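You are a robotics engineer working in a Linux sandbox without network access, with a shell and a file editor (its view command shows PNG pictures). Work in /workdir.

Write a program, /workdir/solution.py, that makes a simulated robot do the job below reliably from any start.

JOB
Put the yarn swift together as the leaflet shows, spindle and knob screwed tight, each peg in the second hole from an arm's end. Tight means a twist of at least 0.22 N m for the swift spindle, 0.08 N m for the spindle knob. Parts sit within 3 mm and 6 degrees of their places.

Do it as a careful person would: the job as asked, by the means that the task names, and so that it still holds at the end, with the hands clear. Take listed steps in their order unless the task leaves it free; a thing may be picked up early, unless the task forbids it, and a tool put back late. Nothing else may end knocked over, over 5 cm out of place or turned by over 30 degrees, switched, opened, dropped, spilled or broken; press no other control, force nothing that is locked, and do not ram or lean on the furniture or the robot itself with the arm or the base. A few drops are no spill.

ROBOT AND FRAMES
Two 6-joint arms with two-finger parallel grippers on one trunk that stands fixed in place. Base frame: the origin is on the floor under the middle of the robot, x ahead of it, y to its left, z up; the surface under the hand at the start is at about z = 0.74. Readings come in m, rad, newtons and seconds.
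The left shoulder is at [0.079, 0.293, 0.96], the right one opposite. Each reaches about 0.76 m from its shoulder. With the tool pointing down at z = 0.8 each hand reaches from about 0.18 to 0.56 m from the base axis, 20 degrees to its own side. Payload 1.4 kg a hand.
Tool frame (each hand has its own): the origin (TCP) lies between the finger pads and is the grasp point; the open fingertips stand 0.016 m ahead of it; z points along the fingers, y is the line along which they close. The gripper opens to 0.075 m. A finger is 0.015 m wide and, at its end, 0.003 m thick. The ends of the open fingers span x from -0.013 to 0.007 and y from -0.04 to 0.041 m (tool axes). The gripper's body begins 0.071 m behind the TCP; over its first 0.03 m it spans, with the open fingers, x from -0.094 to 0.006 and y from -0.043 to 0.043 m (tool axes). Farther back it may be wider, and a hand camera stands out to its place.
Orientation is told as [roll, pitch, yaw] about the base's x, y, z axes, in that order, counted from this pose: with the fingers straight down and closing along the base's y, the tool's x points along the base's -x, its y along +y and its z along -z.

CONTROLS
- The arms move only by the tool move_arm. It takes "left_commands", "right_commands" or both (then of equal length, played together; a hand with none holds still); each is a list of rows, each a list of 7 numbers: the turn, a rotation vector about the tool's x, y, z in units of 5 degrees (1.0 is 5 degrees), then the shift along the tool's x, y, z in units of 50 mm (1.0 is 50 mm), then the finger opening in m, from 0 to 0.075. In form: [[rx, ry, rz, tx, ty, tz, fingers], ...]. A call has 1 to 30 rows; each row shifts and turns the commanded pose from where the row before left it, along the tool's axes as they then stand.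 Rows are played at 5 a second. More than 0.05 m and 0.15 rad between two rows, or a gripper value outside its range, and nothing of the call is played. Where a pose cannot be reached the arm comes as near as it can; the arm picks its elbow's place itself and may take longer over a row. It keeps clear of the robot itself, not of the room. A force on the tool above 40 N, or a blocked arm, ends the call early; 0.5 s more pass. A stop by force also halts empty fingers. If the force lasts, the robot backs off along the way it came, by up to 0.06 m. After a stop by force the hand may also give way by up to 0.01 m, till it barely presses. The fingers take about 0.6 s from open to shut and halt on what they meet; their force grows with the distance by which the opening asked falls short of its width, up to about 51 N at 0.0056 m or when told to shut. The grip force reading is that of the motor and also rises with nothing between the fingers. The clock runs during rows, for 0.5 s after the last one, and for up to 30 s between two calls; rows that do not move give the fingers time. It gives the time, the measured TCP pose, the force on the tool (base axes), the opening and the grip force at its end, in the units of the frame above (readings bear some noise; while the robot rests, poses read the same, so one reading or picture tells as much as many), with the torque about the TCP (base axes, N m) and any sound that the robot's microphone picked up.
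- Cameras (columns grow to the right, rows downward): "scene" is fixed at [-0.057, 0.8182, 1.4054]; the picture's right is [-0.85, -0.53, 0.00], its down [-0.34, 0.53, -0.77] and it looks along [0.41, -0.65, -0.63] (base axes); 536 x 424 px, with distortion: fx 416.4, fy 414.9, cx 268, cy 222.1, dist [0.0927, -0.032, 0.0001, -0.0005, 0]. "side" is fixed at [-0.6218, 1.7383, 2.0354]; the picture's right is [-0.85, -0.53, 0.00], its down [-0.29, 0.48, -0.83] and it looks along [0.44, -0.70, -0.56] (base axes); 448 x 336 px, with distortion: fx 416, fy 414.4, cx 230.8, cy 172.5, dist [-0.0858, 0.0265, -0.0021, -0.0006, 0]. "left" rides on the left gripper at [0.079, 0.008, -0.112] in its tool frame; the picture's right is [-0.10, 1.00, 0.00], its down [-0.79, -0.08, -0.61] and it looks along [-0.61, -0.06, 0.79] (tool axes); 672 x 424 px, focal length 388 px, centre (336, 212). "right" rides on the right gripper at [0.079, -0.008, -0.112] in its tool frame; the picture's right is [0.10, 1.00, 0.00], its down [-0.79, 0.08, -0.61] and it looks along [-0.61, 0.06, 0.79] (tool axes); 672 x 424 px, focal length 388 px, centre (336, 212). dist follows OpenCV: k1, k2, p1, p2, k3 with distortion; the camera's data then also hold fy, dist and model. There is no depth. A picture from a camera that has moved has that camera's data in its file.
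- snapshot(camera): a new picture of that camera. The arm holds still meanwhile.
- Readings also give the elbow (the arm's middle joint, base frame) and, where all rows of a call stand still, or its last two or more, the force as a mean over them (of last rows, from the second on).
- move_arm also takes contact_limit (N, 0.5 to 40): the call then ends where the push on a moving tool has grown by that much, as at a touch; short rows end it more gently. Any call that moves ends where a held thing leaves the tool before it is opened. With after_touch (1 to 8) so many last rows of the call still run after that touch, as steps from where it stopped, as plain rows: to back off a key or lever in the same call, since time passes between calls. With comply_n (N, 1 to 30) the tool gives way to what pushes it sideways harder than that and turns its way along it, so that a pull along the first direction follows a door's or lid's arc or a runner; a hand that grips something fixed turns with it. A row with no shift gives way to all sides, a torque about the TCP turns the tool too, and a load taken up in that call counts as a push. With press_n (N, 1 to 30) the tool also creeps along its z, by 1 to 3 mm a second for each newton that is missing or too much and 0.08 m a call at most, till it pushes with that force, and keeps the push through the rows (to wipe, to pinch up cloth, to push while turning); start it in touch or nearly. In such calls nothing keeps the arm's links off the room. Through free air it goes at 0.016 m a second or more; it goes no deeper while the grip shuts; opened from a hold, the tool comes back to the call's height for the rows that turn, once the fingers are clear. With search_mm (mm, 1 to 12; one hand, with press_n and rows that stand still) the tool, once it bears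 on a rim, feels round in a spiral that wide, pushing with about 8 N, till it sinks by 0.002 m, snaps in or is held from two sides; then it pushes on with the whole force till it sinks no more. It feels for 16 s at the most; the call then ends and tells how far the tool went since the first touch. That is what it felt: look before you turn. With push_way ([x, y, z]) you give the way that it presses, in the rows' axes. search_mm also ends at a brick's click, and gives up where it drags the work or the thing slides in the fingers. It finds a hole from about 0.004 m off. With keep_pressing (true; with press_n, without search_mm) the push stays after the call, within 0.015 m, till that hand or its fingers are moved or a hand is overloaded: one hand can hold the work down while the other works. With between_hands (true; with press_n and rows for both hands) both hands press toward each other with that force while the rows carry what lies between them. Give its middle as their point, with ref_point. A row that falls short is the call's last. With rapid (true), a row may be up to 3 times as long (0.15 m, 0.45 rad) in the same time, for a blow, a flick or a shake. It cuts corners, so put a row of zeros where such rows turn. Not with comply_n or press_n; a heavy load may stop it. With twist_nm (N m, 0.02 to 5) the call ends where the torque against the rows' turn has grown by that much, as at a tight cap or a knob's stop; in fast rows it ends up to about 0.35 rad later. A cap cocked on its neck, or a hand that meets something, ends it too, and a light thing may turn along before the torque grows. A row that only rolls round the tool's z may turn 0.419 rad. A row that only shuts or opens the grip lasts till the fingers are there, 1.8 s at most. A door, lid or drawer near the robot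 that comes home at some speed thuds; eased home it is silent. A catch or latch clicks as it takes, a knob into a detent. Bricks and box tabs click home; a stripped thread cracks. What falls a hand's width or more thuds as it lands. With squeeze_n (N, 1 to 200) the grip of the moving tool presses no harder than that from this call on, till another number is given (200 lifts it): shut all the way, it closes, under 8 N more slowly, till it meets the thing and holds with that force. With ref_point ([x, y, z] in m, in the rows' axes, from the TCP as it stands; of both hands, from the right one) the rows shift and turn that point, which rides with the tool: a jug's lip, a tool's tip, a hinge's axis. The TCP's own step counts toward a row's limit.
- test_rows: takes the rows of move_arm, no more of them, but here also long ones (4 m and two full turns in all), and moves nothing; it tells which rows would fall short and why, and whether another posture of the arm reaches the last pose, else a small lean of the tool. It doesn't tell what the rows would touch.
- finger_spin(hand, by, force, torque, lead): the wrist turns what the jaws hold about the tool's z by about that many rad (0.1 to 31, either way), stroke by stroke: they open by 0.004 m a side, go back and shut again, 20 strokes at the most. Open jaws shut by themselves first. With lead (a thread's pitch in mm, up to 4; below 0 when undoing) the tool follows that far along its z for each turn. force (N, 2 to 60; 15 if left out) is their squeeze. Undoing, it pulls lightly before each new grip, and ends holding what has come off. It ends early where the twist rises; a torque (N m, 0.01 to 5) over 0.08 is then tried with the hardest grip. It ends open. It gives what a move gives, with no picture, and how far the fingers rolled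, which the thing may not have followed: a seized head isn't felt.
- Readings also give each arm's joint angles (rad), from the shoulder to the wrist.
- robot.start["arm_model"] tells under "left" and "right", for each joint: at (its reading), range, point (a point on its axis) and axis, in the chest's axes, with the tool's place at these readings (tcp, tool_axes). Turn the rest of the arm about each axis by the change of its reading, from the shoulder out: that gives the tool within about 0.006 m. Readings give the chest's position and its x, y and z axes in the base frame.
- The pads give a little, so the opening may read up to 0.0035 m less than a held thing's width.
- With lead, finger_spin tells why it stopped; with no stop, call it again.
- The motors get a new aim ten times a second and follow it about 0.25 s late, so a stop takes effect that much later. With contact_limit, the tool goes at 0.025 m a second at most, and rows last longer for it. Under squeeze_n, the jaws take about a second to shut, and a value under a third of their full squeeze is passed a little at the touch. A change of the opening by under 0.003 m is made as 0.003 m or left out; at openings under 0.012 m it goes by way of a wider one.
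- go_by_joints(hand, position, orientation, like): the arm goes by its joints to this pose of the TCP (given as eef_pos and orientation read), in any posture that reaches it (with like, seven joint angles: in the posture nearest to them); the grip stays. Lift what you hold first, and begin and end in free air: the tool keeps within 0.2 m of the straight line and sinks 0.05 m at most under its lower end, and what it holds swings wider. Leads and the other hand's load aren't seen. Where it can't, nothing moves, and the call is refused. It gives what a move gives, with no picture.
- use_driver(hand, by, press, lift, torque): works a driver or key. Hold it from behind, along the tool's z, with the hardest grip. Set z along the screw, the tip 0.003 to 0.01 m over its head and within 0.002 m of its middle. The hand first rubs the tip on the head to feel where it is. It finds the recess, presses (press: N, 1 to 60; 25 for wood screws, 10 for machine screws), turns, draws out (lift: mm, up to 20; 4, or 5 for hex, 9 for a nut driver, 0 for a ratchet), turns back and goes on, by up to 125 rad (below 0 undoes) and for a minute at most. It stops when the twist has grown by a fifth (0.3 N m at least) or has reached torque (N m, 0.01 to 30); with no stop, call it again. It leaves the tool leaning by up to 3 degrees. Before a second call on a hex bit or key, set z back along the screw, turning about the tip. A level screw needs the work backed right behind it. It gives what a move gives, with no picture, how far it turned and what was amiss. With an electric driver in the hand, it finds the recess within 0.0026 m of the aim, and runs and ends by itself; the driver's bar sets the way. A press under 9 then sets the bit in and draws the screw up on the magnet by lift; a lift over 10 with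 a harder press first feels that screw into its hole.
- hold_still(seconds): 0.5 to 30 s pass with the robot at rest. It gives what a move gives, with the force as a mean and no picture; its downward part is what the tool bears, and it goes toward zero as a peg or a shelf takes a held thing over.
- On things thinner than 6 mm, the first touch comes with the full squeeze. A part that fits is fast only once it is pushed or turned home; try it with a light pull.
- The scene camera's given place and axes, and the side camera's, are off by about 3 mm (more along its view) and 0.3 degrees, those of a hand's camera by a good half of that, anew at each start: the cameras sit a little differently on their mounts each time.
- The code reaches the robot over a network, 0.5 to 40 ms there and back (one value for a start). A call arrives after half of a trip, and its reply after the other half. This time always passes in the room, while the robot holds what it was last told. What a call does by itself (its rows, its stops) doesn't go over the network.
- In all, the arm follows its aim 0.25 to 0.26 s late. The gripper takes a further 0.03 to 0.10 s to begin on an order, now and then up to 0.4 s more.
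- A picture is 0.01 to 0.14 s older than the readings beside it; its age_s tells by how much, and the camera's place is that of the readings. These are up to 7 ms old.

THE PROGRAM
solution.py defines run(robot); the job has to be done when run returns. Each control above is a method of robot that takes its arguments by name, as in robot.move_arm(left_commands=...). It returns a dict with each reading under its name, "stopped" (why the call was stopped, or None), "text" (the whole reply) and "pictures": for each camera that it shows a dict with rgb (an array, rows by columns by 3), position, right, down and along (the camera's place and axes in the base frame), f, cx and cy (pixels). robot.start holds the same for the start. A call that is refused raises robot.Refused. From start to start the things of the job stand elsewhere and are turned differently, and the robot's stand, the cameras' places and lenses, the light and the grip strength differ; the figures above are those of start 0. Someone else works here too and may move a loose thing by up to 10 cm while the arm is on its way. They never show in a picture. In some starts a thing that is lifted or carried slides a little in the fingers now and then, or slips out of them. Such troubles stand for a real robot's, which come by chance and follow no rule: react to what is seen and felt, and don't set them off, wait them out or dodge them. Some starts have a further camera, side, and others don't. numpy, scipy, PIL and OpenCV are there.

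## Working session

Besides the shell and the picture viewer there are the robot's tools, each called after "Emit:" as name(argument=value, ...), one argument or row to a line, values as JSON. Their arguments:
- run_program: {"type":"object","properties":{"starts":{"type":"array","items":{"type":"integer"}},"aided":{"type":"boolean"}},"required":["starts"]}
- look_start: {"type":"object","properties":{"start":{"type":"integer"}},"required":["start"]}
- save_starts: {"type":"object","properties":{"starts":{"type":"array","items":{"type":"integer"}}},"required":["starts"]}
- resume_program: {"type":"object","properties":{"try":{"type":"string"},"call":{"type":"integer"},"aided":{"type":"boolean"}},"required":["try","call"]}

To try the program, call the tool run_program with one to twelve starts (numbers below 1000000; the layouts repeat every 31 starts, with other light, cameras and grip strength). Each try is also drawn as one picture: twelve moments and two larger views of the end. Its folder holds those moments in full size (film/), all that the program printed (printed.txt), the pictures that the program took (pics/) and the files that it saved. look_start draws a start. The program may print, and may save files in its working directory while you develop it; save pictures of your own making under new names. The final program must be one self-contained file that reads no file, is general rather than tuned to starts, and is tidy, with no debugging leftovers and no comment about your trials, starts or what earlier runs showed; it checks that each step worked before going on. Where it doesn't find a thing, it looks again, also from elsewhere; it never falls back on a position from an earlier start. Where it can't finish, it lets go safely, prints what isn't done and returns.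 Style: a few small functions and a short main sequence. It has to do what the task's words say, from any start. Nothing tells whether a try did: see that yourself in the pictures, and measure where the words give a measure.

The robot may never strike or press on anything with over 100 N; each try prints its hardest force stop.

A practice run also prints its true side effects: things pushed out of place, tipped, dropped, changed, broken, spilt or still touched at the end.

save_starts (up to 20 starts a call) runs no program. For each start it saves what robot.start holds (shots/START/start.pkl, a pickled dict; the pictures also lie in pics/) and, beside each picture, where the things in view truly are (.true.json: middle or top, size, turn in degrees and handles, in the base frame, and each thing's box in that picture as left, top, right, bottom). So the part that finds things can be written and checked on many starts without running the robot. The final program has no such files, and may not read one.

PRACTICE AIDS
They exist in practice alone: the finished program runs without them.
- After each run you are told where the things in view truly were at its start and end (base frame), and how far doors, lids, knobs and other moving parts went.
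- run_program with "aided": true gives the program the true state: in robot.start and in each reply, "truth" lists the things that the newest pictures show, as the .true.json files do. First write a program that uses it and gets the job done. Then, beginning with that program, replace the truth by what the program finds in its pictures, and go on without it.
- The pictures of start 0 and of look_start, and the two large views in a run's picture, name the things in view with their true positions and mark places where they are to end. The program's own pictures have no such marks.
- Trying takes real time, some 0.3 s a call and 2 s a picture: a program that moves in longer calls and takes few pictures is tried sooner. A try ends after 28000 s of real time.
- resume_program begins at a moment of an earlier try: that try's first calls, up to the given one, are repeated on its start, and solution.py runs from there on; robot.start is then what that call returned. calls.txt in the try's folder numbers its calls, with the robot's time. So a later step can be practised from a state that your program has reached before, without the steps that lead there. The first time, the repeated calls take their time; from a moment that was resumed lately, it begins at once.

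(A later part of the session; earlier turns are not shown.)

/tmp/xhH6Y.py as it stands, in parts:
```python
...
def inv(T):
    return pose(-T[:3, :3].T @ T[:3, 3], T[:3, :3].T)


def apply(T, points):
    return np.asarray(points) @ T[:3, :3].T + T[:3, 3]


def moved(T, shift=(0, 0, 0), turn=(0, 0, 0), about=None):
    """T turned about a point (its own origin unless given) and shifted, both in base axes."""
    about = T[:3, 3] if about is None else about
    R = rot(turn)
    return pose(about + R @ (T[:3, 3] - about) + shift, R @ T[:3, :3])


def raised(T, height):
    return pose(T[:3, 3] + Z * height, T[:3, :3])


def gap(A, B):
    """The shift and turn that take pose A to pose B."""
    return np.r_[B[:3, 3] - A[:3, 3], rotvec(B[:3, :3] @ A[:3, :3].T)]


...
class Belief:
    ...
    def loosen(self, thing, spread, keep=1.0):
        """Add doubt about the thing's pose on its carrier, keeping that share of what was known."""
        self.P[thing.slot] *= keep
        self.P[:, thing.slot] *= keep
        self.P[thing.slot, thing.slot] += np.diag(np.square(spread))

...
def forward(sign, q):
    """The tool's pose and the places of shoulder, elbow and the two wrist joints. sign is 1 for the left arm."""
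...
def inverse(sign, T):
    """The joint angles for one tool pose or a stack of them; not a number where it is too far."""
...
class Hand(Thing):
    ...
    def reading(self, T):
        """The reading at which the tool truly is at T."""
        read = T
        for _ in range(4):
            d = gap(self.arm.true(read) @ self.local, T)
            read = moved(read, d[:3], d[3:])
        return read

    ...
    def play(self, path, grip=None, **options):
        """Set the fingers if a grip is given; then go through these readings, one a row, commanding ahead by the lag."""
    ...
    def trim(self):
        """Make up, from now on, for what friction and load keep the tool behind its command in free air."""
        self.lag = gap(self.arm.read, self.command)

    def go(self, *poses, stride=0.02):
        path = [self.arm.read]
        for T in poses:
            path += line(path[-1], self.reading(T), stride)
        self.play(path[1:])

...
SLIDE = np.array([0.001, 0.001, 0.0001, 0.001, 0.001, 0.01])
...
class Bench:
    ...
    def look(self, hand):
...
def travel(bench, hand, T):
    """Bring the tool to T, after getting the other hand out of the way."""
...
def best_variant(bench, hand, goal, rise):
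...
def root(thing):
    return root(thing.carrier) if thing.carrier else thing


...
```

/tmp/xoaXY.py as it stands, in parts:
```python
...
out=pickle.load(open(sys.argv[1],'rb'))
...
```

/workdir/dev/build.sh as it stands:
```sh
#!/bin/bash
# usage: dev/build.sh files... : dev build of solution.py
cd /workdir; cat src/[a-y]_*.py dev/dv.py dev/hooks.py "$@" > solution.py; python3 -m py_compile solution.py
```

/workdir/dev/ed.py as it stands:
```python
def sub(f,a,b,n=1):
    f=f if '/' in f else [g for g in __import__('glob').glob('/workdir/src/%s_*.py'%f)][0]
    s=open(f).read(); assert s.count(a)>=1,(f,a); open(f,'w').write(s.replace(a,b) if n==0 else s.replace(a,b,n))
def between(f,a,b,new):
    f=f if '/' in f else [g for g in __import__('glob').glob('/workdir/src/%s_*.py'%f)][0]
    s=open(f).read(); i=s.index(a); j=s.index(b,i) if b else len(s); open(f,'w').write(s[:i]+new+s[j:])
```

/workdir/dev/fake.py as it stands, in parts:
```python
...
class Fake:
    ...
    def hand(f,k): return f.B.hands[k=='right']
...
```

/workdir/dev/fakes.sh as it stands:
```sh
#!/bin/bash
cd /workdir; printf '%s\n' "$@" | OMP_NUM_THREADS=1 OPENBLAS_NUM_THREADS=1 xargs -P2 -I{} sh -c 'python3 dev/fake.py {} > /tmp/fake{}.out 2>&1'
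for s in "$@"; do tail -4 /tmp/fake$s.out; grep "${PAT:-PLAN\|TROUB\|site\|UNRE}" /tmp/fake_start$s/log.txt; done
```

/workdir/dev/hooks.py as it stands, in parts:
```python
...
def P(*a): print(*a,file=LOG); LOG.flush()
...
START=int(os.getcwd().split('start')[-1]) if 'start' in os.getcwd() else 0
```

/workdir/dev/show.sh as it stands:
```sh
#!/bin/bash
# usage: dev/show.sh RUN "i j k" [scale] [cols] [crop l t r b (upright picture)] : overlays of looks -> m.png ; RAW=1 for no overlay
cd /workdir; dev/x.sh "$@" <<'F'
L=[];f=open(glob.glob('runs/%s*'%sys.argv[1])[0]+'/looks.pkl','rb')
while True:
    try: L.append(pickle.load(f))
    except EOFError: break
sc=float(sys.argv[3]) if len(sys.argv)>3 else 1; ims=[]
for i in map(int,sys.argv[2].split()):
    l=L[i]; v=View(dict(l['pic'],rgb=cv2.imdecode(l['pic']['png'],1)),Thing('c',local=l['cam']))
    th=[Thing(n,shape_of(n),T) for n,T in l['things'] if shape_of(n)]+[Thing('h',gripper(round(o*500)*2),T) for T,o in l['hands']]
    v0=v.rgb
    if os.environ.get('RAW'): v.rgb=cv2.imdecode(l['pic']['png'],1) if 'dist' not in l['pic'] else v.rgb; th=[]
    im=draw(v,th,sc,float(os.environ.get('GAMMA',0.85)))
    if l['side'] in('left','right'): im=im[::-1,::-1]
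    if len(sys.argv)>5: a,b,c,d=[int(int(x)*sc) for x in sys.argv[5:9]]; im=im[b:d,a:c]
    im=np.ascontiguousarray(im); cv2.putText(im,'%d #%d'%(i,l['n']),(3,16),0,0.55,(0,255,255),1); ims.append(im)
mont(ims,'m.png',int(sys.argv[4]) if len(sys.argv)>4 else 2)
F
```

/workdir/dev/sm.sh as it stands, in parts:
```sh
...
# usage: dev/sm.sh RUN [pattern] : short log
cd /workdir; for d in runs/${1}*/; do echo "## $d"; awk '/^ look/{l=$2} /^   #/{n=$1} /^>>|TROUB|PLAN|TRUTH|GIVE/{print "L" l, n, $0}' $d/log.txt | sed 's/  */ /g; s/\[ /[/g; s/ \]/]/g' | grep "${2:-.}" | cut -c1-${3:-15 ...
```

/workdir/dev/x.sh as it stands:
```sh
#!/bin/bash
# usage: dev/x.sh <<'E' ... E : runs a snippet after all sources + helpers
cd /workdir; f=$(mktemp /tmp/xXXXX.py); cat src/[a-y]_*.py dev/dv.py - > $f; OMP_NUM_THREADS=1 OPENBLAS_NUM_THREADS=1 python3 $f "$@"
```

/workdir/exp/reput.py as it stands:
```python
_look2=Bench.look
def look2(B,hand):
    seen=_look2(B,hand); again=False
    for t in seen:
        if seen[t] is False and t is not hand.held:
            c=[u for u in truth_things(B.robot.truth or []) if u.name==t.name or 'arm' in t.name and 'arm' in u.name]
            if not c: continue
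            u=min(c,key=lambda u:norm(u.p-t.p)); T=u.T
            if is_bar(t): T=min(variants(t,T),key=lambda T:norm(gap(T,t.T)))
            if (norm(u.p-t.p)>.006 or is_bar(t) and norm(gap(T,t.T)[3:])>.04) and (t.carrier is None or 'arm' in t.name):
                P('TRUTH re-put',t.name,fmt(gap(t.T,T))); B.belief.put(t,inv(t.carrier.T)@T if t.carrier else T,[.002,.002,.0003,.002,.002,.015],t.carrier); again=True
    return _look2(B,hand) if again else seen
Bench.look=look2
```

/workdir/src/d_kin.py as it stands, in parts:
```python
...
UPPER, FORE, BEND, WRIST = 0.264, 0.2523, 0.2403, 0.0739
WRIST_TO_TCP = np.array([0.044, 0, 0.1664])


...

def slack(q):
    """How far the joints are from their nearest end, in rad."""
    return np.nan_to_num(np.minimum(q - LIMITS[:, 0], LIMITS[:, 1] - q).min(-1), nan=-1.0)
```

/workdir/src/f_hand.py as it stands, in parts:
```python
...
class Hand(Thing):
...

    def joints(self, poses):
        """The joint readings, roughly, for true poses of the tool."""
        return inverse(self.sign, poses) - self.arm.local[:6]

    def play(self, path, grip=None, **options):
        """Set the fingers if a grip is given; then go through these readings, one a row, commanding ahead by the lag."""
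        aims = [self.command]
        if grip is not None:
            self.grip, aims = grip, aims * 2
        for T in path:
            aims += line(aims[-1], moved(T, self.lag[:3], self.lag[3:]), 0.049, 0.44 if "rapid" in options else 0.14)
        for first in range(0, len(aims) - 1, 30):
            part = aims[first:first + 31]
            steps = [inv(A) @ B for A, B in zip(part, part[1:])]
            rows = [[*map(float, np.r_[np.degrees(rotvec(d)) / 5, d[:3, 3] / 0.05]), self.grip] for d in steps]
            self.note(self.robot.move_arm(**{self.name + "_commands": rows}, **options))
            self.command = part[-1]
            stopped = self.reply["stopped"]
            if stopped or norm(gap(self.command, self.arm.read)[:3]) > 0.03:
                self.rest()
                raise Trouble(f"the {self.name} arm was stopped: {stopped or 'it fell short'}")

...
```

```bash
cd /workdir; PYTHONPATH=dev python3 - <<'E'
from ed import *
sub('d','''def slack(q):''','''def compliance(sign, T):
    """How the tool at this pose gives way to a force and a torque: the joints are springs."""
    q = inverse(sign, T)
    J = np.column_stack([gap(forward(sign, q)[0], forward(sign, q + step)[0]) / 1e-5 for step in 1e-5 * np.eye(6)])
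    return np.nan_to_num(J / STIFFNESS @ J.T)


def slack(q):''')
sub('d','WRIST_TO_TCP = np.array([0.044, 0, 0.1664])','WRIST_TO_TCP = np.array([0.044, 0, 0.1664])\nSTIFFNESS = np.array([80, 80, 80, 10, 10, 10])')
sub('f','''    def joints(self, poses):''','''    def pushing(self, T, force, point):
        """The command under which the tool, held at T, pushes with that force at that point."""
        read = self.reading(T)
        d = compliance(self.sign, read) @ np.r_[force, np.cross(point - T[:3, 3], force)]
        return moved(read, d[:3], d[3:])

    def joints(self, poses):''')
E
cat > exp/e10.py <<'E'
exec(open('/workdir/exp/reput.py').read())
def bed(B,hand,joint):
    thing,base=hand.held,joint.base
    seat=inv(base.T)@best_variant(B,hand,base.T@joint.seat,joint.entry+0.02)
    side=(base.T@seat@inv(thing.local))[:3,1]; fwd=np.cross(side,Z)
    def at(u,v,h,tilt=0):
        T=moved(base.T@seat,(fwd*u+side*v)/1000+Z*(joint.entry+h/1000))
        return moved(T,turn=np.cross(Z,side)*np.radians(tilt if joint.male else -tilt),about=apply(T,Z*joint.mouth))
    def tool(*a): return at(*a)@inv(thing.local)
    def push(u,v,h,fu,fv,fz,tilt=0):
        T=at(u,v,h,tilt); return hand.pushing(T@inv(thing.local),fwd*fu+side*fv-Z*fz,apply(T,Z*joint.mouth))
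    def where():
        d=(apply(thing.T,Z*joint.mouth)-apply(at(0,0,0),Z*joint.mouth))*1000; return np.array([d@fwd,d@side,d[2]]).round(1)
    def fresh():
        hand.lag=np.zeros(6); hand.go(raised(hand.T,(8-where()[2])/1000),stride=.01)
        hand.go(tool(0,-25*(not joint.male),14)); B.belief.loosen(root(base),SLIDE); B.look(hand); hand.go(tool(0,0,9),tool(0,0,4)); hand.trim()
    travel(B,hand,tool(0,-25*(not joint.male),18)); B.look(hand)
    P('>> compliance',(np.array([fwd,side,Z])@compliance(hand.sign,hand.arm.read)[:3,:3]@np.array([fwd,side,Z]).T*1000).round(1).tolist())
    fresh(); rng=np.random.default_rng(START); prev=(0,0); out=[]
    for k in range(20):
        u,v=rng.normal(0,1.1,2)
        hand.play([push(*prev,5,0,0,0),push(u,v,4,0,0,0),push(u,v,1,0,0,0),push(u,v,0,0,0,4)]); prev=(u,v)
        out.append(where()); P('>> peck aim',np.round([u,v],1),'at',where())
    rim=np.percentile([o[2] for o in out],80); P('>> rim',rim)
    for u,v in((0,0),(1.5,-1.5),(-1.5,1.5)):
        fresh(); log=[]
        hand.play([push(u,v-2.5,rim+1,0,0,0),push(u,v-2.5,rim,0,0,2.5)]); log.append(where())
        for i,w in enumerate(np.linspace(-2.5,2.5,6)):
            s=(-1)**i; hand.play([push(u+s*a,v+w,rim,s*1.2,0,2.5) for a in(-2,0,2,4)]); log.append(where())
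        hand.play([push(u,v,rim-1,0,0,4)]); log.append(where())
        P('>> raster',(u,v),' '.join(str(l.tolist()) for l in log))
    for u,v in((0,0),(1.5,-1.5),(-1.5,1.5)):
        fresh(); log=[]
        for path in ([push(u,v-2,4,0,0,0,7),push(u,v-2,rim+2,0,0,0,15),push(u,v-2,rim,0,0,2.5,15)],[push(u,v-1,rim,0,1,2.5,15),push(u,v,rim,0,2,2.5,15),push(u,v+1,rim,0,2.5,2.5,15)],
                     [push(u,v+1,rim,0,1.5,3,t) for t in(11,7,3,0)],[push(u,v,rim-1,0,0,4)]):
            hand.play(path); log.append(where())
        P('>> tilt',(u,v),' '.join(str(l.tolist()) for l in log))
E
sed -n '/^def run/,$p' exp/e8.py >> exp/e10.py; dev/build.sh exp/e10.py; PAT='compl\|UNRE\|TROU' dev/fakes.sh 0 8 15 17 1 3
```

```text
0 robot 106 s, cpu 3 s
>> compliance [[6.3, 0.7, 2.6], [0.7, 6.3, 1.3], [2.6, 1.3, 3.9]]
               ~~~~~~^^^^^^^^^^^^^^^^^^^^^^^^
    raise LinAlgError("SVD did not converge")
numpy.linalg.LinAlgError: SVD did not converge
>> compliance [[5.9, 0.4, 1.0], [0.4, 6.4, -1.2], [1.0, -1.2, 4.2]]
               ~~~~~~^^^^^^^^^^^^^^^^^^^^^^^^
    raise LinAlgError("SVD did not converge")
numpy.linalg.LinAlgError: SVD did not converge
>> compliance [[5.8, 0.6, 2.3], [0.6, 7.0, -1.7], [2.3, -1.7, 5.7]]
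17 robot 102 s, cpu 2 s
>> compliance [[5.6, 0.1, 1.0], [0.1, 7.1, 1.6], [1.0, 1.6, 3.6]]
1 robot 103 s, cpu 3 s
>> compliance [[5.9, 0.2, 4.9], [0.2, 6.4, 0.5], [4.9, 0.5, 6.3]]
3 robot 106 s, cpu 3 s
>> compliance [[4.4, -0.4, 2.3], [-0.4, 7.2, -2.3], [2.3, -2.3, 3.8]]
```

```bash
cd /workdir; PYTHONPATH=dev python3 - <<'E'
from ed import *
between('d','def compliance(','def slack(','''def sprung(sign, T, wrench):
    """The joints are springs: this is the command under which the tool, held at T, exerts that force and torque."""
    q = inverse(sign, T)
    if np.isnan(q).any():
        return T
    T = forward(sign, q)[0]
    slopes = np.array([gap(T, forward(sign, q + step)[0]) / 1e-5 for step in 1e-5 * np.eye(6)])
    return forward(sign, q + slopes @ wrench / STIFFNESS)[0]


''')
between('f','        read = self.reading(T)\n        d = compl','    def joints','''        return sprung(self.sign, self.reading(T), np.r_[force, np.cross(point - T[:3, 3], force)])

''')
s=open('exp/e10.py').read()
s=''.join(l for l in s.splitlines(True) if '>> compliance' not in l)
s=s.replace("push(u,v,1,0,0,0),push(u,v,0,0,0,4)]","push(u,v,1,0,0,0),push(u,v,-1.5,0,0,0),push(u,v,-1,0,0,3)]").replace("(8-where()[2])/1000","min(8-where()[2],30)/1000").replace("rim=np.percentile([o[2] for o in out],80)","rim=np.clip(np.percentile([o[2] for o in out],80),-1,3)")
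s=s.replace("push(u,v-2.5,rim+1,0,0,0),push(u,v-2.5,rim,0,0,2.5)","push(u,v-2.5,rim+2,0,0,0),push(u,v-2.5,rim-1.5,0,0,0),push(u,v-2.5,rim,0,0,2.5)").replace("push(u,v-2,rim+2,0,0,0,15),","push(u,v-2,rim+2,0,0,0,15),push(u,v-2,rim-1.5,0,0,0,15),")
open('exp/e10.py','w').write(s)
E
sed -i 's/if stopped or norm(gap(self.command, self.arm.read)\[:3\]) > 0.03:/if stopped or norm(gap(self.command, self.arm.read)[:3]) > 0.06:/' src/f_hand.py
dev/build.sh exp/e10.py; PAT='UNRE\|TROU' dev/fakes.sh 0 8 15 17 1 3 | cut -c1-150 | uniq -w 8 -c
```

```text
      1 0 robot 109 s, cpu 3 s
      1 8 robot 112 s, cpu 3 s
     27 UNREACHABLE [ 0.24  1.25  0.35  1.63  0.96 -1.5 ]
      1 15 robot 109 s, cpu 3 s
     21 UNREACHABLE [ 0.46   nan   nan   nan  0.95 -0.77]
      1 17 robot 105 s, cpu 3 s
      1 1 robot 105 s, cpu 3 s
      1 3 robot 110 s, cpu 3 s
```

Emit:
run_program(
  starts=[0,17,31,1,3,7],
  aided=true,
)

```text
start 0: the program ran to its end; ended at 123 s after 98 calls; force stops 0; side effects: swift ring is still touched; picture: runs/017_start0/film.png
truly, at the start (base frame, m): lower swift foot middle [0.457, 0.128, 0.752], turned -178.0 degrees; upper swift foot middle [0.398, 0.408, 0.752], turned 114.0 degrees; bearing ring middle [0.365, 0.224, 0.745], turned 70.0 degrees; swift arm middle [0.223, 0.357, 0.748], turned 88.0 degrees; swift arm middle [0.238, -0.128, 0.748], turned -103.0 degrees; yarn peg middle [0.376, -0.072, 0.805], turned -92.0 degrees; yarn peg middle [0.432, -0.074, 0.805], turned -92.0 degrees; yarn peg middle [0.374, -0.127, 0.805], turned -92.0 degrees; yarn peg middle [0.429, -0.129, 0.805], turned -92.0 degrees; swift spindle middle [0.435, -0.005, 0.795], turned -92.0 degrees; spindle knob middle [0.522, 0.011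, 0.751], turned -37.0 degrees; peg block middle [0.404, -0.058, 0.755], turned -92.0 degrees; leaflet middle [0.734, 0.13, 0.873], turned -90.0 degrees
truly, at the end (base frame, m): lower swift foot middle [0.457, 0.128, 0.752], turned -178.0 degrees; upper swift foot middle [0.398, 0.408, 0.752], turned 114.0 degrees; bearing ring middle [0.44, -0.006, 0.834], turned -95.0 degrees; swift arm middle [0.223, 0.357, 0.748], turned 88.0 degrees; swift arm middle [0.238, -0.128, 0.748], turned -103.0 degrees; yarn peg middle [0.379, -0.072, 0.805], turned -95.0 degrees; yarn peg middle [0.435, -0.077, 0.805], turned -95.0 degrees; yarn peg middle [0.374, -0.127, 0.805], turned -95.0 degrees; yarn peg middle [0.43, -0.132, 0.805], turned -95.0 degrees; swift spindle middle [0.441, -0.007, 0.796], turned -101.0 degrees; spindle knob middle [0.522, 0.011, 0.751], turned -37.0 degrees; peg block middle [0.408, -0.06, 0.755], turned -95.0 degrees; leaflet middle [0.734, 0.13, 0.873], turned -90.0 degrees; red t-shirt middle [0.395, -0.72, 0.742], its own corners (two of the hem, then the upper outer ends) [[0.177, -0.587, 0.742], [0.204, -0.887, 0.743], [0.516, -0.94, 0.743], [0.475, -0.481, 0.743]], the middle of its top edge [0.574, -0.704, 0.742], 100% lying open

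start 17: the program ran to its end; ended at 116 s after 98 calls; force stops 0; side effects: swift ring is still touched; picture: runs/017_start17/film.png
truly, at the start (base frame, m): lower swift foot middle [0.332, 0.231, 0.752], turned -1.0 degrees; upper swift foot middle [0.481, 0.509, 0.752], turned 179.0 degrees; bearing ring middle [0.566, 0.32, 0.745], turned 154.0 degrees; swift arm middle [0.225, 0.497, 0.748], turned -99.0 degrees; swift arm middle [0.241, -0.016, 0.748], turned -76.0 degrees; yarn peg middle [0.383, -0.028, 0.805], turned -117.0 degrees; yarn peg middle [0.433, -0.054, 0.805], turned -117.0 degrees; yarn peg middle [0.358, -0.077, 0.805], turned -117.0 degrees; yarn peg middle [0.408, -0.103, 0.805], turned -117.0 degrees; swift spindle middle [0.465, 0.009, 0.795], turned -117.0 degrees; spindle knob middle [0.554, 0.142, 0.751], turned -9.0 degrees; red t-shirt middle [0.395, -0.619, 0.742], its own corners (two of the hem, then the upper outer ends) [[0.178, -0.487, 0.742], [0.204, -0.787, 0.743], [0.516, -0.84, 0.743], [0.476, -0.381, 0.743]], the middle of its top edge [0.574, -0.604, 0.742], 100% lying open; peg block middle [0.415, -0.027, 0.755], turned -117.0 degrees; leaflet middle [0.734, 0.23, 0.873], turned -90.0 degrees
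truly, at the end (base frame, m): lower swift foot middle [0.332, 0.231, 0.752], turned -1.0 degrees; upper swift foot middle [0.481, 0.509, 0.752], turned 179.0 degrees; bearing ring middle [0.467, 0.011, 0.845], turned 139.0 degrees; swift arm middle [0.225, 0.497, 0.748], turned -99.0 degrees; swift arm middle [0.241, -0.016, 0.748], turned -76.0 degrees; yarn peg middle [0.383, -0.028, 0.805], turned -117.0 degrees; yarn peg middle [0.432, -0.053, 0.805], turned -117.0 degrees; yarn peg middle [0.358, -0.077, 0.805], turned -117.0 degrees; yarn peg middle [0.408, -0.102, 0.805], turned -117.0 degrees; swift spindle middle [0.465, 0.009, 0.795], turned -114.0 degrees; spindle knob middle [0.554, 0.142, 0.751], turned -9.0 degrees; peg block middle [0.414, -0.027, 0.755], turned -117.0 degrees; red t-shirt middle [0.395, -0.619, 0.742], its own corners (two of the hem, then the upper outer ends) [[0.178, -0.487, 0.742], [0.204, -0.787, 0.743], [0.516, -0.84, 0.743], [0.476, -0.381, 0.743]], the middle of its top edge [0.574, -0.604, 0.742], 100% lying open; leaflet middle [0.734, 0.23, 0.873], turned -90.0 degrees

start 31: the program ran to its end; ended at 121 s after 98 calls; force stops 0; side effects: swift ring is still touched; picture: runs/017_start31/film.png
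truly, at the start (base frame, m): lower swift foot middle [0.457, 0.128, 0.752], turned -178.0 degrees; upper swift foot middle [0.398, 0.408, 0.752], turned 114.0 degrees; bearing ring middle [0.365, 0.224, 0.745], turned 70.0 degrees; swift arm middle [0.223, 0.357, 0.748], turned 88.0 degrees; swift arm middle [0.238, -0.128, 0.748], turned -103.0 degrees; yarn peg middle [0.376, -0.072, 0.805], turned -92.0 degrees; yarn peg middle [0.432, -0.074, 0.805], turned -92.0 degrees; yarn peg middle [0.374, -0.127, 0.805], turned -92.0 degrees; yarn peg middle [0.429, -0.129, 0.805], turned -92.0 degrees; swift spindle middle [0.435, -0.005, 0.795], turned -92.0 degrees; spindle knob middle [0.522, 0.011, 0.751], turned -37.0 degrees; peg block middle [0.404, -0.058, 0.755], turned -92.0 degrees; leaflet middle [0.734, 0.13, 0.873], turned -90.0 degrees
truly, at the end (base frame, m): lower swift foot middle [0.457, 0.128, 0.752], turned -178.0 degrees; upper swift foot middle [0.398, 0.408, 0.752], turned 114.0 degrees; bearing ring middle [0.433, 0.002, 0.835], turned -19.0 degrees; swift arm middle [0.223, 0.357, 0.748], turned 88.0 degrees; swift arm middle [0.238, -0.128, 0.748], turned -103.0 degrees; yarn peg middle [0.376, -0.071, 0.805], turned -92.0 degrees; yarn peg middle [0.432, -0.073, 0.805], turned -92.0 degrees; yarn peg middle [0.374, -0.126, 0.805], turned -92.0 degrees; yarn peg middle [0.43, -0.128, 0.805], turned -92.0 degrees; swift spindle middle [0.434, -0.001, 0.796], turned -88.0 degrees; spindle knob middle [0.522, 0.011, 0.751], turned -37.0 degrees; peg block middle [0.405, -0.057, 0.755], turned -92.0 degrees; leaflet middle [0.734, 0.13, 0.873], turned -90.0 degrees; red t-shirt middle [0.395, -0.72, 0.742], its own corners (two of the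 hem, then the upper outer ends) [[0.177, -0.587, 0.742], [0.204, -0.887, 0.743], [0.516, -0.94, 0.743], [0.475, -0.481, 0.743]], the middle of its top edge [0.574, -0.704, 0.742], 100% lying open

start 1: the program ran to its end; ended at 117 s after 98 calls; force stops 0; side effects: swift peg3 is still touched; picture: runs/017_start1/film.png
truly, at the start (base frame, m): lower swift foot middle [0.4, 0.068, 0.752], turned -93.0 degrees; upper swift foot middle [0.505, 0.306, 0.752], turned -74.0 degrees; bearing ring middle [0.403, -0.183, 0.745], turned 141.0 degrees; swift arm middle [0.291, 0.282, 0.748], turned 104.0 degrees; swift arm middle [0.282, -0.192, 0.748], turned -83.0 degrees; yarn peg middle [0.541, -0.192, 0.805], turned -114.0 degrees; yarn peg middle [0.592, -0.214, 0.805], turned -114.0 degrees; yarn peg middle [0.519, -0.242, 0.805], turned -114.0 degrees; yarn peg middle [0.57, -0.265, 0.805], turned -114.0 degrees; swift spindle middle [0.556, 0.043, 0.757], turned 18.0 degrees; spindle knob middle [0.587, -0.043, 0.751], turned -170.0 degrees; red t-shirt middle [0.445, -0.77, 0.742], its own corners (two of the hem, then the upper outer ends) [[0.227, -0.637, 0.742], [0.254, -0.937, 0.743], [0.566, -0.99, 0.743], [0.525, -0.531, 0.743]], the middle of its top edge [0.624, -0.754, 0.742], 100% lying open
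truly, at the end (base frame, m): lower swift foot middle [0.4, 0.068, 0.752], turned -93.0 degrees; upper swift foot middle [0.505, 0.306, 0.752], turned -74.0 degrees; bearing ring middle [0.403, -0.183, 0.745], turned 141.0 degrees; swift arm middle [0.271, 0.269, 0.748], turned 95.0 degrees; swift arm middle [0.282, -0.192, 0.748], turned -83.0 degrees; yarn peg middle [0.54, -0.191, 0.805], turned -115.0 degrees; yarn peg middle [0.591, -0.214, 0.805], turned -115.0 degrees; yarn peg middle [0.284, 0.13, 0.791], turned -81.0 degrees; yarn peg middle [0.568, -0.264, 0.805], turned -115.0 degrees; swift spindle middle [0.556, 0.043, 0.757], turned 18.0 degrees; spindle knob middle [0.587, -0.043, 0.751], turned -170.0 degrees; peg block middle [0.572, -0.189, 0.755], turned -115.0 degrees

start 3: the program ran to its end; ended at 120 s after 97 calls; force stops 0; side effects: swift peg1 is still touched; picture: runs/017_start3/film.png
truly, at the start (base frame, m): lower swift foot middle [0.455, 0.13, 0.752], turned 0.0 degrees; upper swift foot middle [0.491, 0.3, 0.752], turned -151.0 degrees; bearing ring middle [0.473, -0.021, 0.745], turned 69.0 degrees; swift arm middle [0.289, 0.375, 0.748], turned -85.0 degrees; swift arm middle [0.265, -0.064, 0.748], turned -91.0 degrees; yarn peg middle [0.439, -0.213, 0.805], turned -101.0 degrees; yarn peg middle [0.494, -0.224, 0.805], turned -101.0 degrees; yarn peg middle [0.428, -0.267, 0.805], turned -101.0 degrees; yarn peg middle [0.483, -0.278, 0.805], turned -101.0 degrees; swift spindle middle [0.611, 0.053, 0.757], turned 131.0 degrees; spindle knob middle [0.571, -0.054, 0.751], turned -144.0 degrees; peg block middle [0.469, -0.203, 0.755], turned -101.0 degrees
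truly, at the end (base frame, m): lower swift foot middle [0.455, 0.13, 0.752], turned 0.0 degrees; upper swift foot middle [0.491, 0.3, 0.752], turned -151.0 degrees; bearing ring middle [0.473, -0.021, 0.745], turned 69.0 degrees; swift arm middle [0.282, 0.35, 0.748], turned -91.0 degrees; swift arm middle [0.265, -0.064, 0.748], turned -91.0 degrees; yarn peg middle [0.285, 0.211, 0.805], turned -2.0 degrees; yarn peg middle [0.493, -0.224, 0.805], turned -101.0 degrees; yarn peg middle [0.427, -0.267, 0.805], turned -101.0 degrees; yarn peg middle [0.482, -0.278, 0.805], turned -101.0 degrees; swift spindle middle [0.611, 0.053, 0.757], turned 131.0 degrees; spindle knob middle [0.571, -0.054, 0.751], turned -144.0 degrees

start 7: the program ran to its end; ended at 110 s after 90 calls; force stops 0; side effects: swift peg3 is still touched; picture: runs/017_start7/film.png
truly, at the start (base frame, m): lower swift foot middle [0.386, 0.078, 0.752], turned -5.0 degrees; upper swift foot middle [0.471, 0.327, 0.752], turned 145.0 degrees; bearing ring middle [0.353, -0.047, 0.745], turned -10.0 degrees; swift arm middle [0.239, 0.34, 0.748], turned -82.0 degrees; swift arm middle [0.251, -0.18, 0.748], turned -98.0 degrees; yarn peg middle [0.443, -0.252, 0.805], turned -65.0 degrees; yarn peg middle [0.494, -0.228, 0.805], turned -65.0 degrees; yarn peg middle [0.467, -0.302, 0.805], turned -65.0 degrees; yarn peg middle [0.517, -0.278, 0.805], turned -65.0 degrees; swift spindle middle [0.498, -0.083, 0.757], turned -15.0 degrees; spindle knob middle [0.565, -0.011, 0.751], turned -7.0 degrees; red t-shirt middle [0.395, -0.77, 0.742], its own corners (two of the hem, then the upper outer ends) [[0.177, -0.637, 0.742], [0.204, -0.937, 0.743], [0.516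, -0.99, 0.743], [0.475, -0.531, 0.743]], the middle of its top edge [0.574, -0.754, 0.742], 100% lying open; peg block middle [0.462, -0.227, 0.755], turned -65.0 degrees; leaflet middle [0.718, 0.019, 0.873], turned -88.0 degrees
truly, at the end (base frame, m): lower swift foot middle [0.386, 0.078, 0.752], turned -5.0 degrees; upper swift foot middle [0.471, 0.327, 0.752], turned 145.0 degrees; bearing ring middle [0.353, -0.047, 0.745], turned -10.0 degrees; swift arm middle [0.236, 0.317, 0.748], turned -84.0 degrees; swift arm middle [0.251, -0.18, 0.748], turned -98.0 degrees; yarn peg middle [0.444, -0.252, 0.805], turned -65.0 degrees; yarn peg middle [0.494, -0.228, 0.805], turned -65.0 degrees; yarn peg middle [0.241, 0.188, 0.804], turned -39.0 degrees; yarn peg middle [0.518, -0.277, 0.805], turned -65.0 degrees; swift spindle middle [0.498, -0.083, 0.757], turned -15.0 degrees; spindle knob middle [0.565, -0.011, 0.751], turned -7.0 degrees
```

```bash
cd /workdir; for s in 0 17 31 1 3 7; do echo "## $s"; grep -h "^>> peck" runs/017_start$s/log.txt | sed 's/.*at *//; s/  */ /g; s/\[ /[/g; s/ \]/]/g' | tr '\n' ' '; echo; grep -h "^>> [rt]\|TROUB" runs/017_start$s/log.txt | sed 's/, /,/g'; done
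```

```text
## 0
[0.8 2.5 0.6] [0.6 1.4 0.2] [-1.3 1.6 0.3] [-0. 2.8 0.5] [0.4 2.4 0.5] [-1.8 -0.5 -11.1] [-2.4 -0.3 -11.1] [-1.8 -0.9 -11.] [-2.8 -2.1 -10.8] [-2.9 -0.7 -10.9] [-3.3 -0.3 -10.8] [-2.6 -1.3 -11.1] [-4. -1.7 -10.4] [-2. -1.2 -10.9] [-2.2 -2.6 -10.8] [-2.1 -1.1 -10.7] [-1.6 -1.2 -11.] [-2.7 -0.6 -11.] [-2.7 -1. -11.] [-2.7 -1.8 -10.7] 
>> rim 0.2200000000000001
>> raster (0,0) [-0.5,-1.4,-0.4] [4.7,-1.6,0.2] [-3.4,-0.8,-0.2] [7.7,-0.9,0.6] [-10.4,1.1,-2.4] [4.8,-1.0,-8.8] [-9.9,-0.2,-9.9] [-4.7,-1.4,-11.2]
>> raster (1.5,-1.5) [1.1,-3.8,-0.2] [5.6,-4.6,0.3] [-2.9,-3.2,0.3] [6.9,-3.5,0.1] [-5.2,-1.5,0.8] [9.4,-2.6,0.2] [-1.7,-0.1,1.3] [0.5,-1.6,0.4]
>> raster (-1.5,1.5) [-1.7,-0.9,-1.2] [4.9,-3.7,-7.3] [-10.3,-2.1,-9.6] [3.2,-2.4,-8.2] [-10.1,-0.8,-9.8] [3.8,-0.3,-8.8] [-10.4,1.5,-10.1] [-3.5,0.1,-11.5]
>> tilt (0,0) [0.6,-0.4,-1.0] [-2.7,7.3,0.8] [-0.6,7.8,0.3] [-0.9,-4.9,-7.1]
>> tilt (1.5,-1.5) [0.7,-4.1,-6.4] [-1.1,1.4,-5.2] [-2.0,5.5,-9.5] [0.2,0.3,-11.5]
>> tilt (-1.5,1.5) [-1.9,-2.7,-7.0] [-4.1,5.4,-5.8] [-2.9,10.7,-9.1] [-1.7,2.1,-11.5]
## 17
[1.8 -1.2 -0.3] [2.5 -1.9 -0.7] [1. 0.1 -0.1] [-0.4 -0.3 -0.5] [-7.4 -1.1 -10.4] [-8.2 0.9 -10.4] [-9.5 0.6 -10.6] [-7.7 -1.1 -10.7] [-6. 0.2 -10.8] [-5.7 0.2 -11.] [-6.4 -1.3 -11.3] [-8.9 -0.4 -10.7] [-7.1 -1.3 -10.7] [-9.4 0.3 -10.5] [-9.6 -1.6 -10.4] [-9.6 0.7 -10.6] [-9.6 -0.9 -15.] [-10. -0.7 -11.8] [-9.6 -0.1 -13.1] [-10.2 -0.1 -12.1] 
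>> rim -1.0
>> raster (0,0) [0.7,-1.3,0.1] [6.8,-1.5,0.9] [1.0,-0.8,0.7] [6.2,0.3,1.2] [-0.1,0.5,0.4] [4.8,1.0,1.1] [-0.6,1.1,0.3] [0.3,-0.2,-0.3]
>> raster (1.5,-1.5) [1.7,-2.9,-0.7] [7.8,-2.8,0.6] [1.6,-1.8,-0.6] [9.0,-2.3,0.5] [1.5,-1.0,-0.7] [9.7,-0.6,0.6] [1.6,-0.5,-0.6] [2.6,-1.5,-1.2]
>> raster (-1.5,1.5) [0.2,-0.6,-0.1] [3.0,-1.1,0.5] [-4.3,-0.2,-0.3] [3.8,0.8,1.0] [-5.0,0.8,-0.2] [4.3,2.6,1.0] [-4.6,2.2,-0.2] [-3.7,-0.1,-1.0]
>> tilt (0,0) [3.5,-2.1,0.1] [2.7,7.4,1.1] [2.0,6.6,0.1] [2.2,0.8,-0.3]
>> tilt (1.5,-1.5) [6.5,-1.1,1.0] [4.1,8.4,1.8] [2.3,7.0,0.4] [1.3,0.0,-1.1]
>> tilt (-1.5,1.5) [3.4,1.4,1.4] [1.0,9.5,1.6] [-1.8,7.3,-0.5] [-1.3,1.6,-1.1]
## 31
[-1.3 0.1 -0.2] [-1. -0.2 -1.1] [-6.8 -0.6 -10.4] [-6.9 0.8 -10.4] [-6.6 0.1 -10.9] [-6.5 1.1 -10.9] [-8. 1.1 -10.5] [-6.2 -0.5 -10.6] [-6.7 1. -10.3] [-7.4 0.4 -10.3] [-6.9 0.4 -10.9] [-7.4 0.7 -10.4] [-8.2 -0.8 -10.7] [-8.9 0.6 -10.3] [-7.4 1.1 -10.9] [-8. 1.1 -10.3] [-8.1 1.3 -10.4] [-6.5 1.2 -10.6] [-6.2 0.4 -10.9] [-6.2 -0.5 -11.5] 
>> rim -1.0
>> raster (0,0) [1.9,-1.1,0.7] [6.5,-1.2,1.0] [-0.6,-0.7,1.0] [7.1,-0.1,1.4] [1.3,0.3,0.4] [6.9,1.2,1.3] [-0.2,1.4,0.4] [1.5,-0.1,-0.3]
>> raster (1.5,-1.5) [0.7,-1.5,-0.0] [6.6,-1.6,1.0] [0.0,-0.9,-0.1] [7.6,-0.7,1.1] [0.2,-0.2,-0.3] [8.3,0.6,1.1] [0.1,0.1,-0.2] [0.6,-0.0,-0.6]
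>> raster (-1.5,1.5) [-0.8,0.5,0.2] [6.2,0.5,1.4] [-1.9,0.2,0.1] [6.0,0.9,1.3] [-2.5,1.0,0.6] [0.7,2.2,-10.1] [-10.1,2.6,-9.8] [-6.9,1.7,-11.1]
>> tilt (0,0) [-1.2,-2.3,-0.7] [-2.8,7.1,-4.1] [-5.3,7.5,-11.2] [-4.7,2.6,-11.1]
>> tilt (1.5,-1.5) [0.1,-4.2,-1.4] [0.0,5.9,-0.3] [0.9,5.9,-0.2] [0.8,-1.0,-1.0]
>> tilt (-1.5,1.5) [-3.7,2.0,-4.3] [-4.0,5.8,-6.4] [-5.8,9.0,-10.8] [-6.6,3.6,-12.1]
## 1
[0.6 0.8 -1.] [0.8 -1.3 -1.] [1.5 0.2 -0.8] [2.1 0.7 -0.8] [2.4 0.4 -0.8] [2.6 0.5 -0.5] [1.6 0.9 -0.8] [1.8 1. -0.8] [2.1 0.6 -0.4] [2.1 1.1 -0.7] [2.1 0.9 -0.9] [4.5 0.9 -0.9] [4. -1.6 -0.9] [3.4 -0.3 -0.8] [3.5 0.4 -0.4] [4.5 -0.4 -0.8] [4.2 1.1 -1.] [4. 0.9 -1.] [3.8 -0.8 -1.1] [3.8 -1. -1.] 
>> rim -0.7799999999999999
>> raster (0,0) [-7.1,0.1,-12.7] [-2.7,-1.2,-12.6] [-11.3,-0.0,-14.3] [-1.7,0.2,-11.1] [-11.1,0.3,-14.2] [-3.1,0.1,-11.9] [-12.3,2.3,-14.1] [-11.3,1.4,-14.8]
>> raster (1.5,-1.5) [1.6,-1.3,0.5] [5.6,-2.7,0.5] [-0.1,-3.3,-0.2] [6.0,-1.9,0.3] [0.9,-1.7,-0.0] [6.9,-1.2,0.3] [0.7,-0.2,0.1] [0.6,-1.4,-0.5]
>> raster (-1.5,1.5) [-1.0,-0.9,-0.3] [3.3,0.3,-0.2] [0.1,0.5,-0.5] [4.6,1.2,-0.2] [0.4,2.2,-0.4] [3.9,2.4,-0.2] [0.2,2.6,-0.2] [-0.2,2.5,-1.2]
>> tilt (0,0) [-2.4,-0.0,-3.4] [-0.1,9.2,-3.4] [-9.3,14.5,-13.6] [-10.5,9.1,-14.3]
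>> tilt (1.5,-1.5) [2.3,-3.3,0.7] [3.8,8.5,0.3] [2.7,8.0,-0.3] [1.9,5.0,-0.8]
>> tilt (-1.5,1.5) [-1.7,0.8,-3.0] [0.1,10.5,-3.6] [-10.7,16.1,-13.8] [-11.2,11.7,-13.7]
## 3
[-6.5 -1.9 -13.7] [-6.8 -0.4 -13.3] [-8.9 -0.3 -12.9] [-10.8 -0.6 -13.5] [-10. 1.8 -13.7] [-10.4 -0.6 -12.9] [-9.5 1.4 -13.3] [-12.3 0. -12.8] [-12.5 0.7 -13.4] [-9.5 0.3 -13.3] [-12.4 2.6 -13.3] [-12.8 1.2 -13.8] [-11. 1.8 -13.8] [-9.6 3.2 -13.3] [-9.9 1.2 -13.8] [-9.6 1.3 -13.7] [-9.7 1.6 -13.9] [-9.6 2.2 -14.1] [-12.4 2.7 -13.6] [-12.7 -0.3 -13.5] 
>> rim -1.0
>> raster (0,0) [-0.3,-1.3,-0.2] [2.8,-2.6,-0.6] [-2.6,-1.1,-0.1] [3.0,-0.7,0.5] [-2.7,-0.8,-0.3] [2.8,-0.6,-0.4] [-4.3,0.7,0.2] [-4.5,0.2,-1.0]
>> raster (1.5,-1.5) [-7.1,-2.3,-12.9] [-0.8,-3.0,-13.4] [-7.1,-2.6,-14.0] [-1.2,-2.6,-13.4] [-7.5,-1.2,-13.5] [-1.0,-0.9,-13.0] [-6.6,0.9,-13.5] [-6.5,-1.3,-14.0]
>> raster (-1.5,1.5) [1.2,-2.8,0.3] [4.5,-0.8,1.2] [-1.6,-0.2,0.6] [3.9,-0.0,1.0] [-16.8,-0.2,-8.4] [-5.2,0.7,-10.0] [-14.8,2.5,-12.6] [-14.2,0.1,-13.2]
>> tilt (0,0) [-0.8,-0.7,3.1] [-0.4,4.9,3.1] [-0.6,2.1,1.9] [-0.6,-0.6,1.2]
>> tilt (1.5,-1.5) [3.6,-2.3,2.3] [4.2,4.0,2.0] [4.1,2.3,1.1] [4.4,-1.1,0.7]
>> tilt (-1.5,1.5) [3.0,-2.3,2.1] [2.9,1.5,1.7] [2.9,-2.6,1.0] [2.6,-3.9,-0.2]
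## 7
[-9.6 3.4 -12.4] [-9.9 1.3 -12.1] [-10.4 1.8 -13.] [-10.7 2.2 -12.9] [-11.2 2.2 -12.9] [-10.6 3.1 -12.7] [-11.1 1.5 -12.5] [-10.9 3. -12.7] [-12.1 2.4 -12.8] [-13.1 1.4 -11.6] [-12.9 2.4 -12.2] [-11.9 3.2 -12.9] [-11.4 1.7 -13.] [-13.7 1.8 -13.3] [-11.7 2.8 -12.4] [-12.5 1.8 -13.3] [-12.6 1.9 -12.7] [-12. 0.2 -12.6] [-11. 1.1 -12.3] [-11.1 1.7 -13.] 
>> rim -1.0
>> raster (0,0) [-0.0,0.0,0.2] [2.6,-0.1,0.3] [-2.2,-0.6,-0.0] [3.3,-0.3,-0.2] [-2.9,0.3,-0.2] [3.5,1.6,0.1] [-1.1,1.6,-0.1] [-1.8,1.0,-1.0]
>> raster (1.5,-1.5) [1.0,-1.5,-1.0] [5.2,-1.8,-0.5] [1.7,-2.2,-0.8] [4.5,-1.0,-0.8] [1.5,-1.7,-0.9] [4.5,-0.2,-0.5] [1.1,-0.8,-0.7] [0.1,-0.3,-1.4]
>> raster (-1.5,1.5) [-10.7,3.3,-12.2] [-6.5,2.9,-13.0] [-14.2,3.8,-13.5] [-7.3,5.1,-13.7] [-14.2,5.8,-13.3] [-8.5,6.3,-13.0] [-15.0,7.2,-13.3] [-14.8,7.3,-14.0]
>> tilt (0,0) [3.2,-2.5,2.5] [3.6,-1.5,2.1] [-4.8,-5.8,1.3] [-6.8,-12.3,0.9]
TROUBLE the right arm was stopped: it fell short
```

```bash
cd /workdir; grep -h "^ look" runs/017_start17/log.txt | cut -c1-160; grep -h "^ look" runs/017_start3/log.txt | cut -c1-160; dev/show.sh 017_start17 "5 6 7 8" 2.5 2 200 130 480 400; cp m.png m1.png; dev/show.sh 017_start3 "5 6 7 8" 2.5 2 200 110 480 380; cp m.png m2.png
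```

```text
 look 0 left Lfoot(7,5,-3|2.0) Ufoot(-2,1,4|0.9) block(-1,-0,1|0.2) spindle ring peg knob peg.
 look 1 right Uarm(29,17,8|5.7) block(0,-0,-1|0.8) peg peg.
 look 2 left ring(-2,1,1|0.1) knob(1,-0,0|0.1) Lfoot(1,1,-2|0.4)
 look 3 left ring(-1,-2,1|0.2) knob(-1,-0,0|0.1)
 look 4 left ring knob
 look 5 left peg(-0,-3,2|0.7) peg peg spindle block peg ring
 look 6 left peg(-0,-1,1|0.1) peg spindle peg block peg ring
 look 7 left peg(-1,-0,-0|0.1) spindle peg block peg peg ring(-0,0,0|5.5)
 look 8 left spindle block peg peg peg peg ring(0,-0,-0|0.7)
 look 9 left peg spindle block peg peg peg ring(0,-0,-0|3.2)
 look 10 left peg spindle block peg peg peg ring
 look 11 left peg spindle peg block peg peg ring
 look 12 left peg spindle peg block peg peg ring
 look 0 left Larm(-9,-12,-1|2.6) Lfoot(1,3,-4|1.9) Ufoot spindle knob. Uarm.
 look 1 right block(-2,11,2|2.5) peg peg peg peg Lfoot ring(-1,1,0|0.0) spindle
 look 2 right block(1,-1,-2|0.3) peg peg peg peg
 look 3 right block peg(0,-1,-0|0.1) peg peg peg
 look 4 right block peg peg peg peg
 look 5 right Larm(0,6,9|1.2) Ufoot(0,-2,-0|0.1) peg
 look 6 right Larm(-2,1,0|0.1) Ufoot peg
 look 7 right Larm(-1,-11,1|1.7) Ufoot(1,-1,0|0.2) peg
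 look 8 right Larm(0,-1,-0|0.3) Ufoot peg Lfoot.
 look 9 right Larm(-0,-6,0|0.8) Ufoot(-0,1,1|0.1) peg Lfoot.
 look 10 right Larm(-1,-9,-1|2.2) Ufoot(1,-1,1|0.2) peg Lfoot.
 look 11 right Larm(-1,-2,1|0.2) Ufoot peg Lfoot
 look 12 right Larm(1,1,1|0.3) Ufoot(1,-1,-0|0.1) peg Lfoot
```

View /workdir/m1.png

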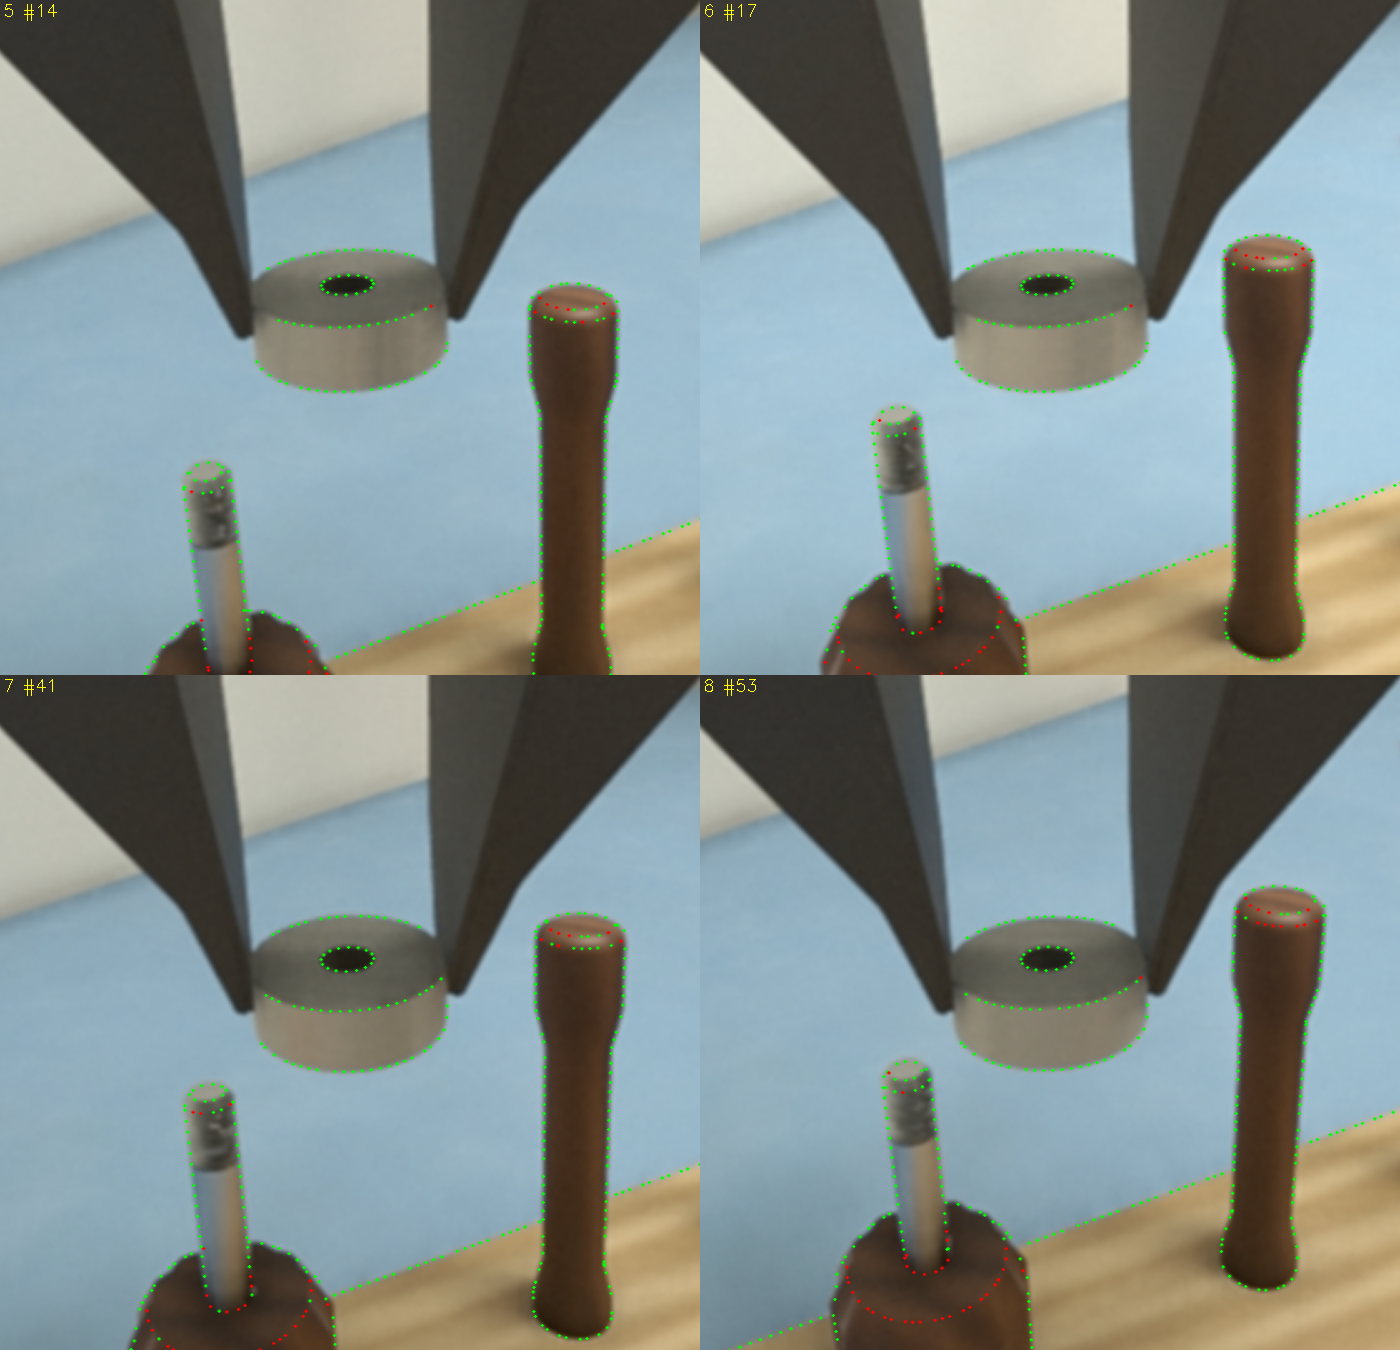

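```bash
cd /workdir; dev/show.sh 017_start3 "6 10 11 12" 1.6 2 150 90 530 424; grep -h "^ look\|^>> [rt]" runs/017_start3/log.txt | cut -c1-60 | tail -13
```

```text
>> rim -1.0
 look 7 right Larm(-1,-11,1|1.7) Ufoot(1,-1,0|0.2) peg
>> raster (0, 0) [-0.3, -1.3, -0.2] [2.8, -2.6, -0.6] [-2.6,
 look 8 right Larm(0,-1,-0|0.3) Ufoot peg Lfoot.
>> raster (1.5, -1.5) [-7.1, -2.3, -12.9] [-0.8, -3.0, -13.4
 look 9 right Larm(-0,-6,0|0.8) Ufoot(-0,1,1|0.1) peg Lfoot.
>> raster (-1.5, 1.5) [1.2, -2.8, 0.3] [4.5, -0.8, 1.2] [-1.
 look 10 right Larm(-1,-9,-1|2.2) Ufoot(1,-1,1|0.2) peg Lfoo
>> tilt (0, 0) [-0.8, -0.7, 3.1] [-0.4, 4.9, 3.1] [-0.6, 2.1
 look 11 right Larm(-1,-2,1|0.2) Ufoot peg Lfoot
>> tilt (1.5, -1.5) [3.6, -2.3, 2.3] [4.2, 4.0, 2.0] [4.1, 2
 look 12 right Larm(1,1,1|0.3) Ufoot(1,-1,-0|0.1) peg Lfoot
>> tilt (-1.5, 1.5) [3.0, -2.3, 2.1] [2.9, 1.5, 1.7] [2.9, -
```

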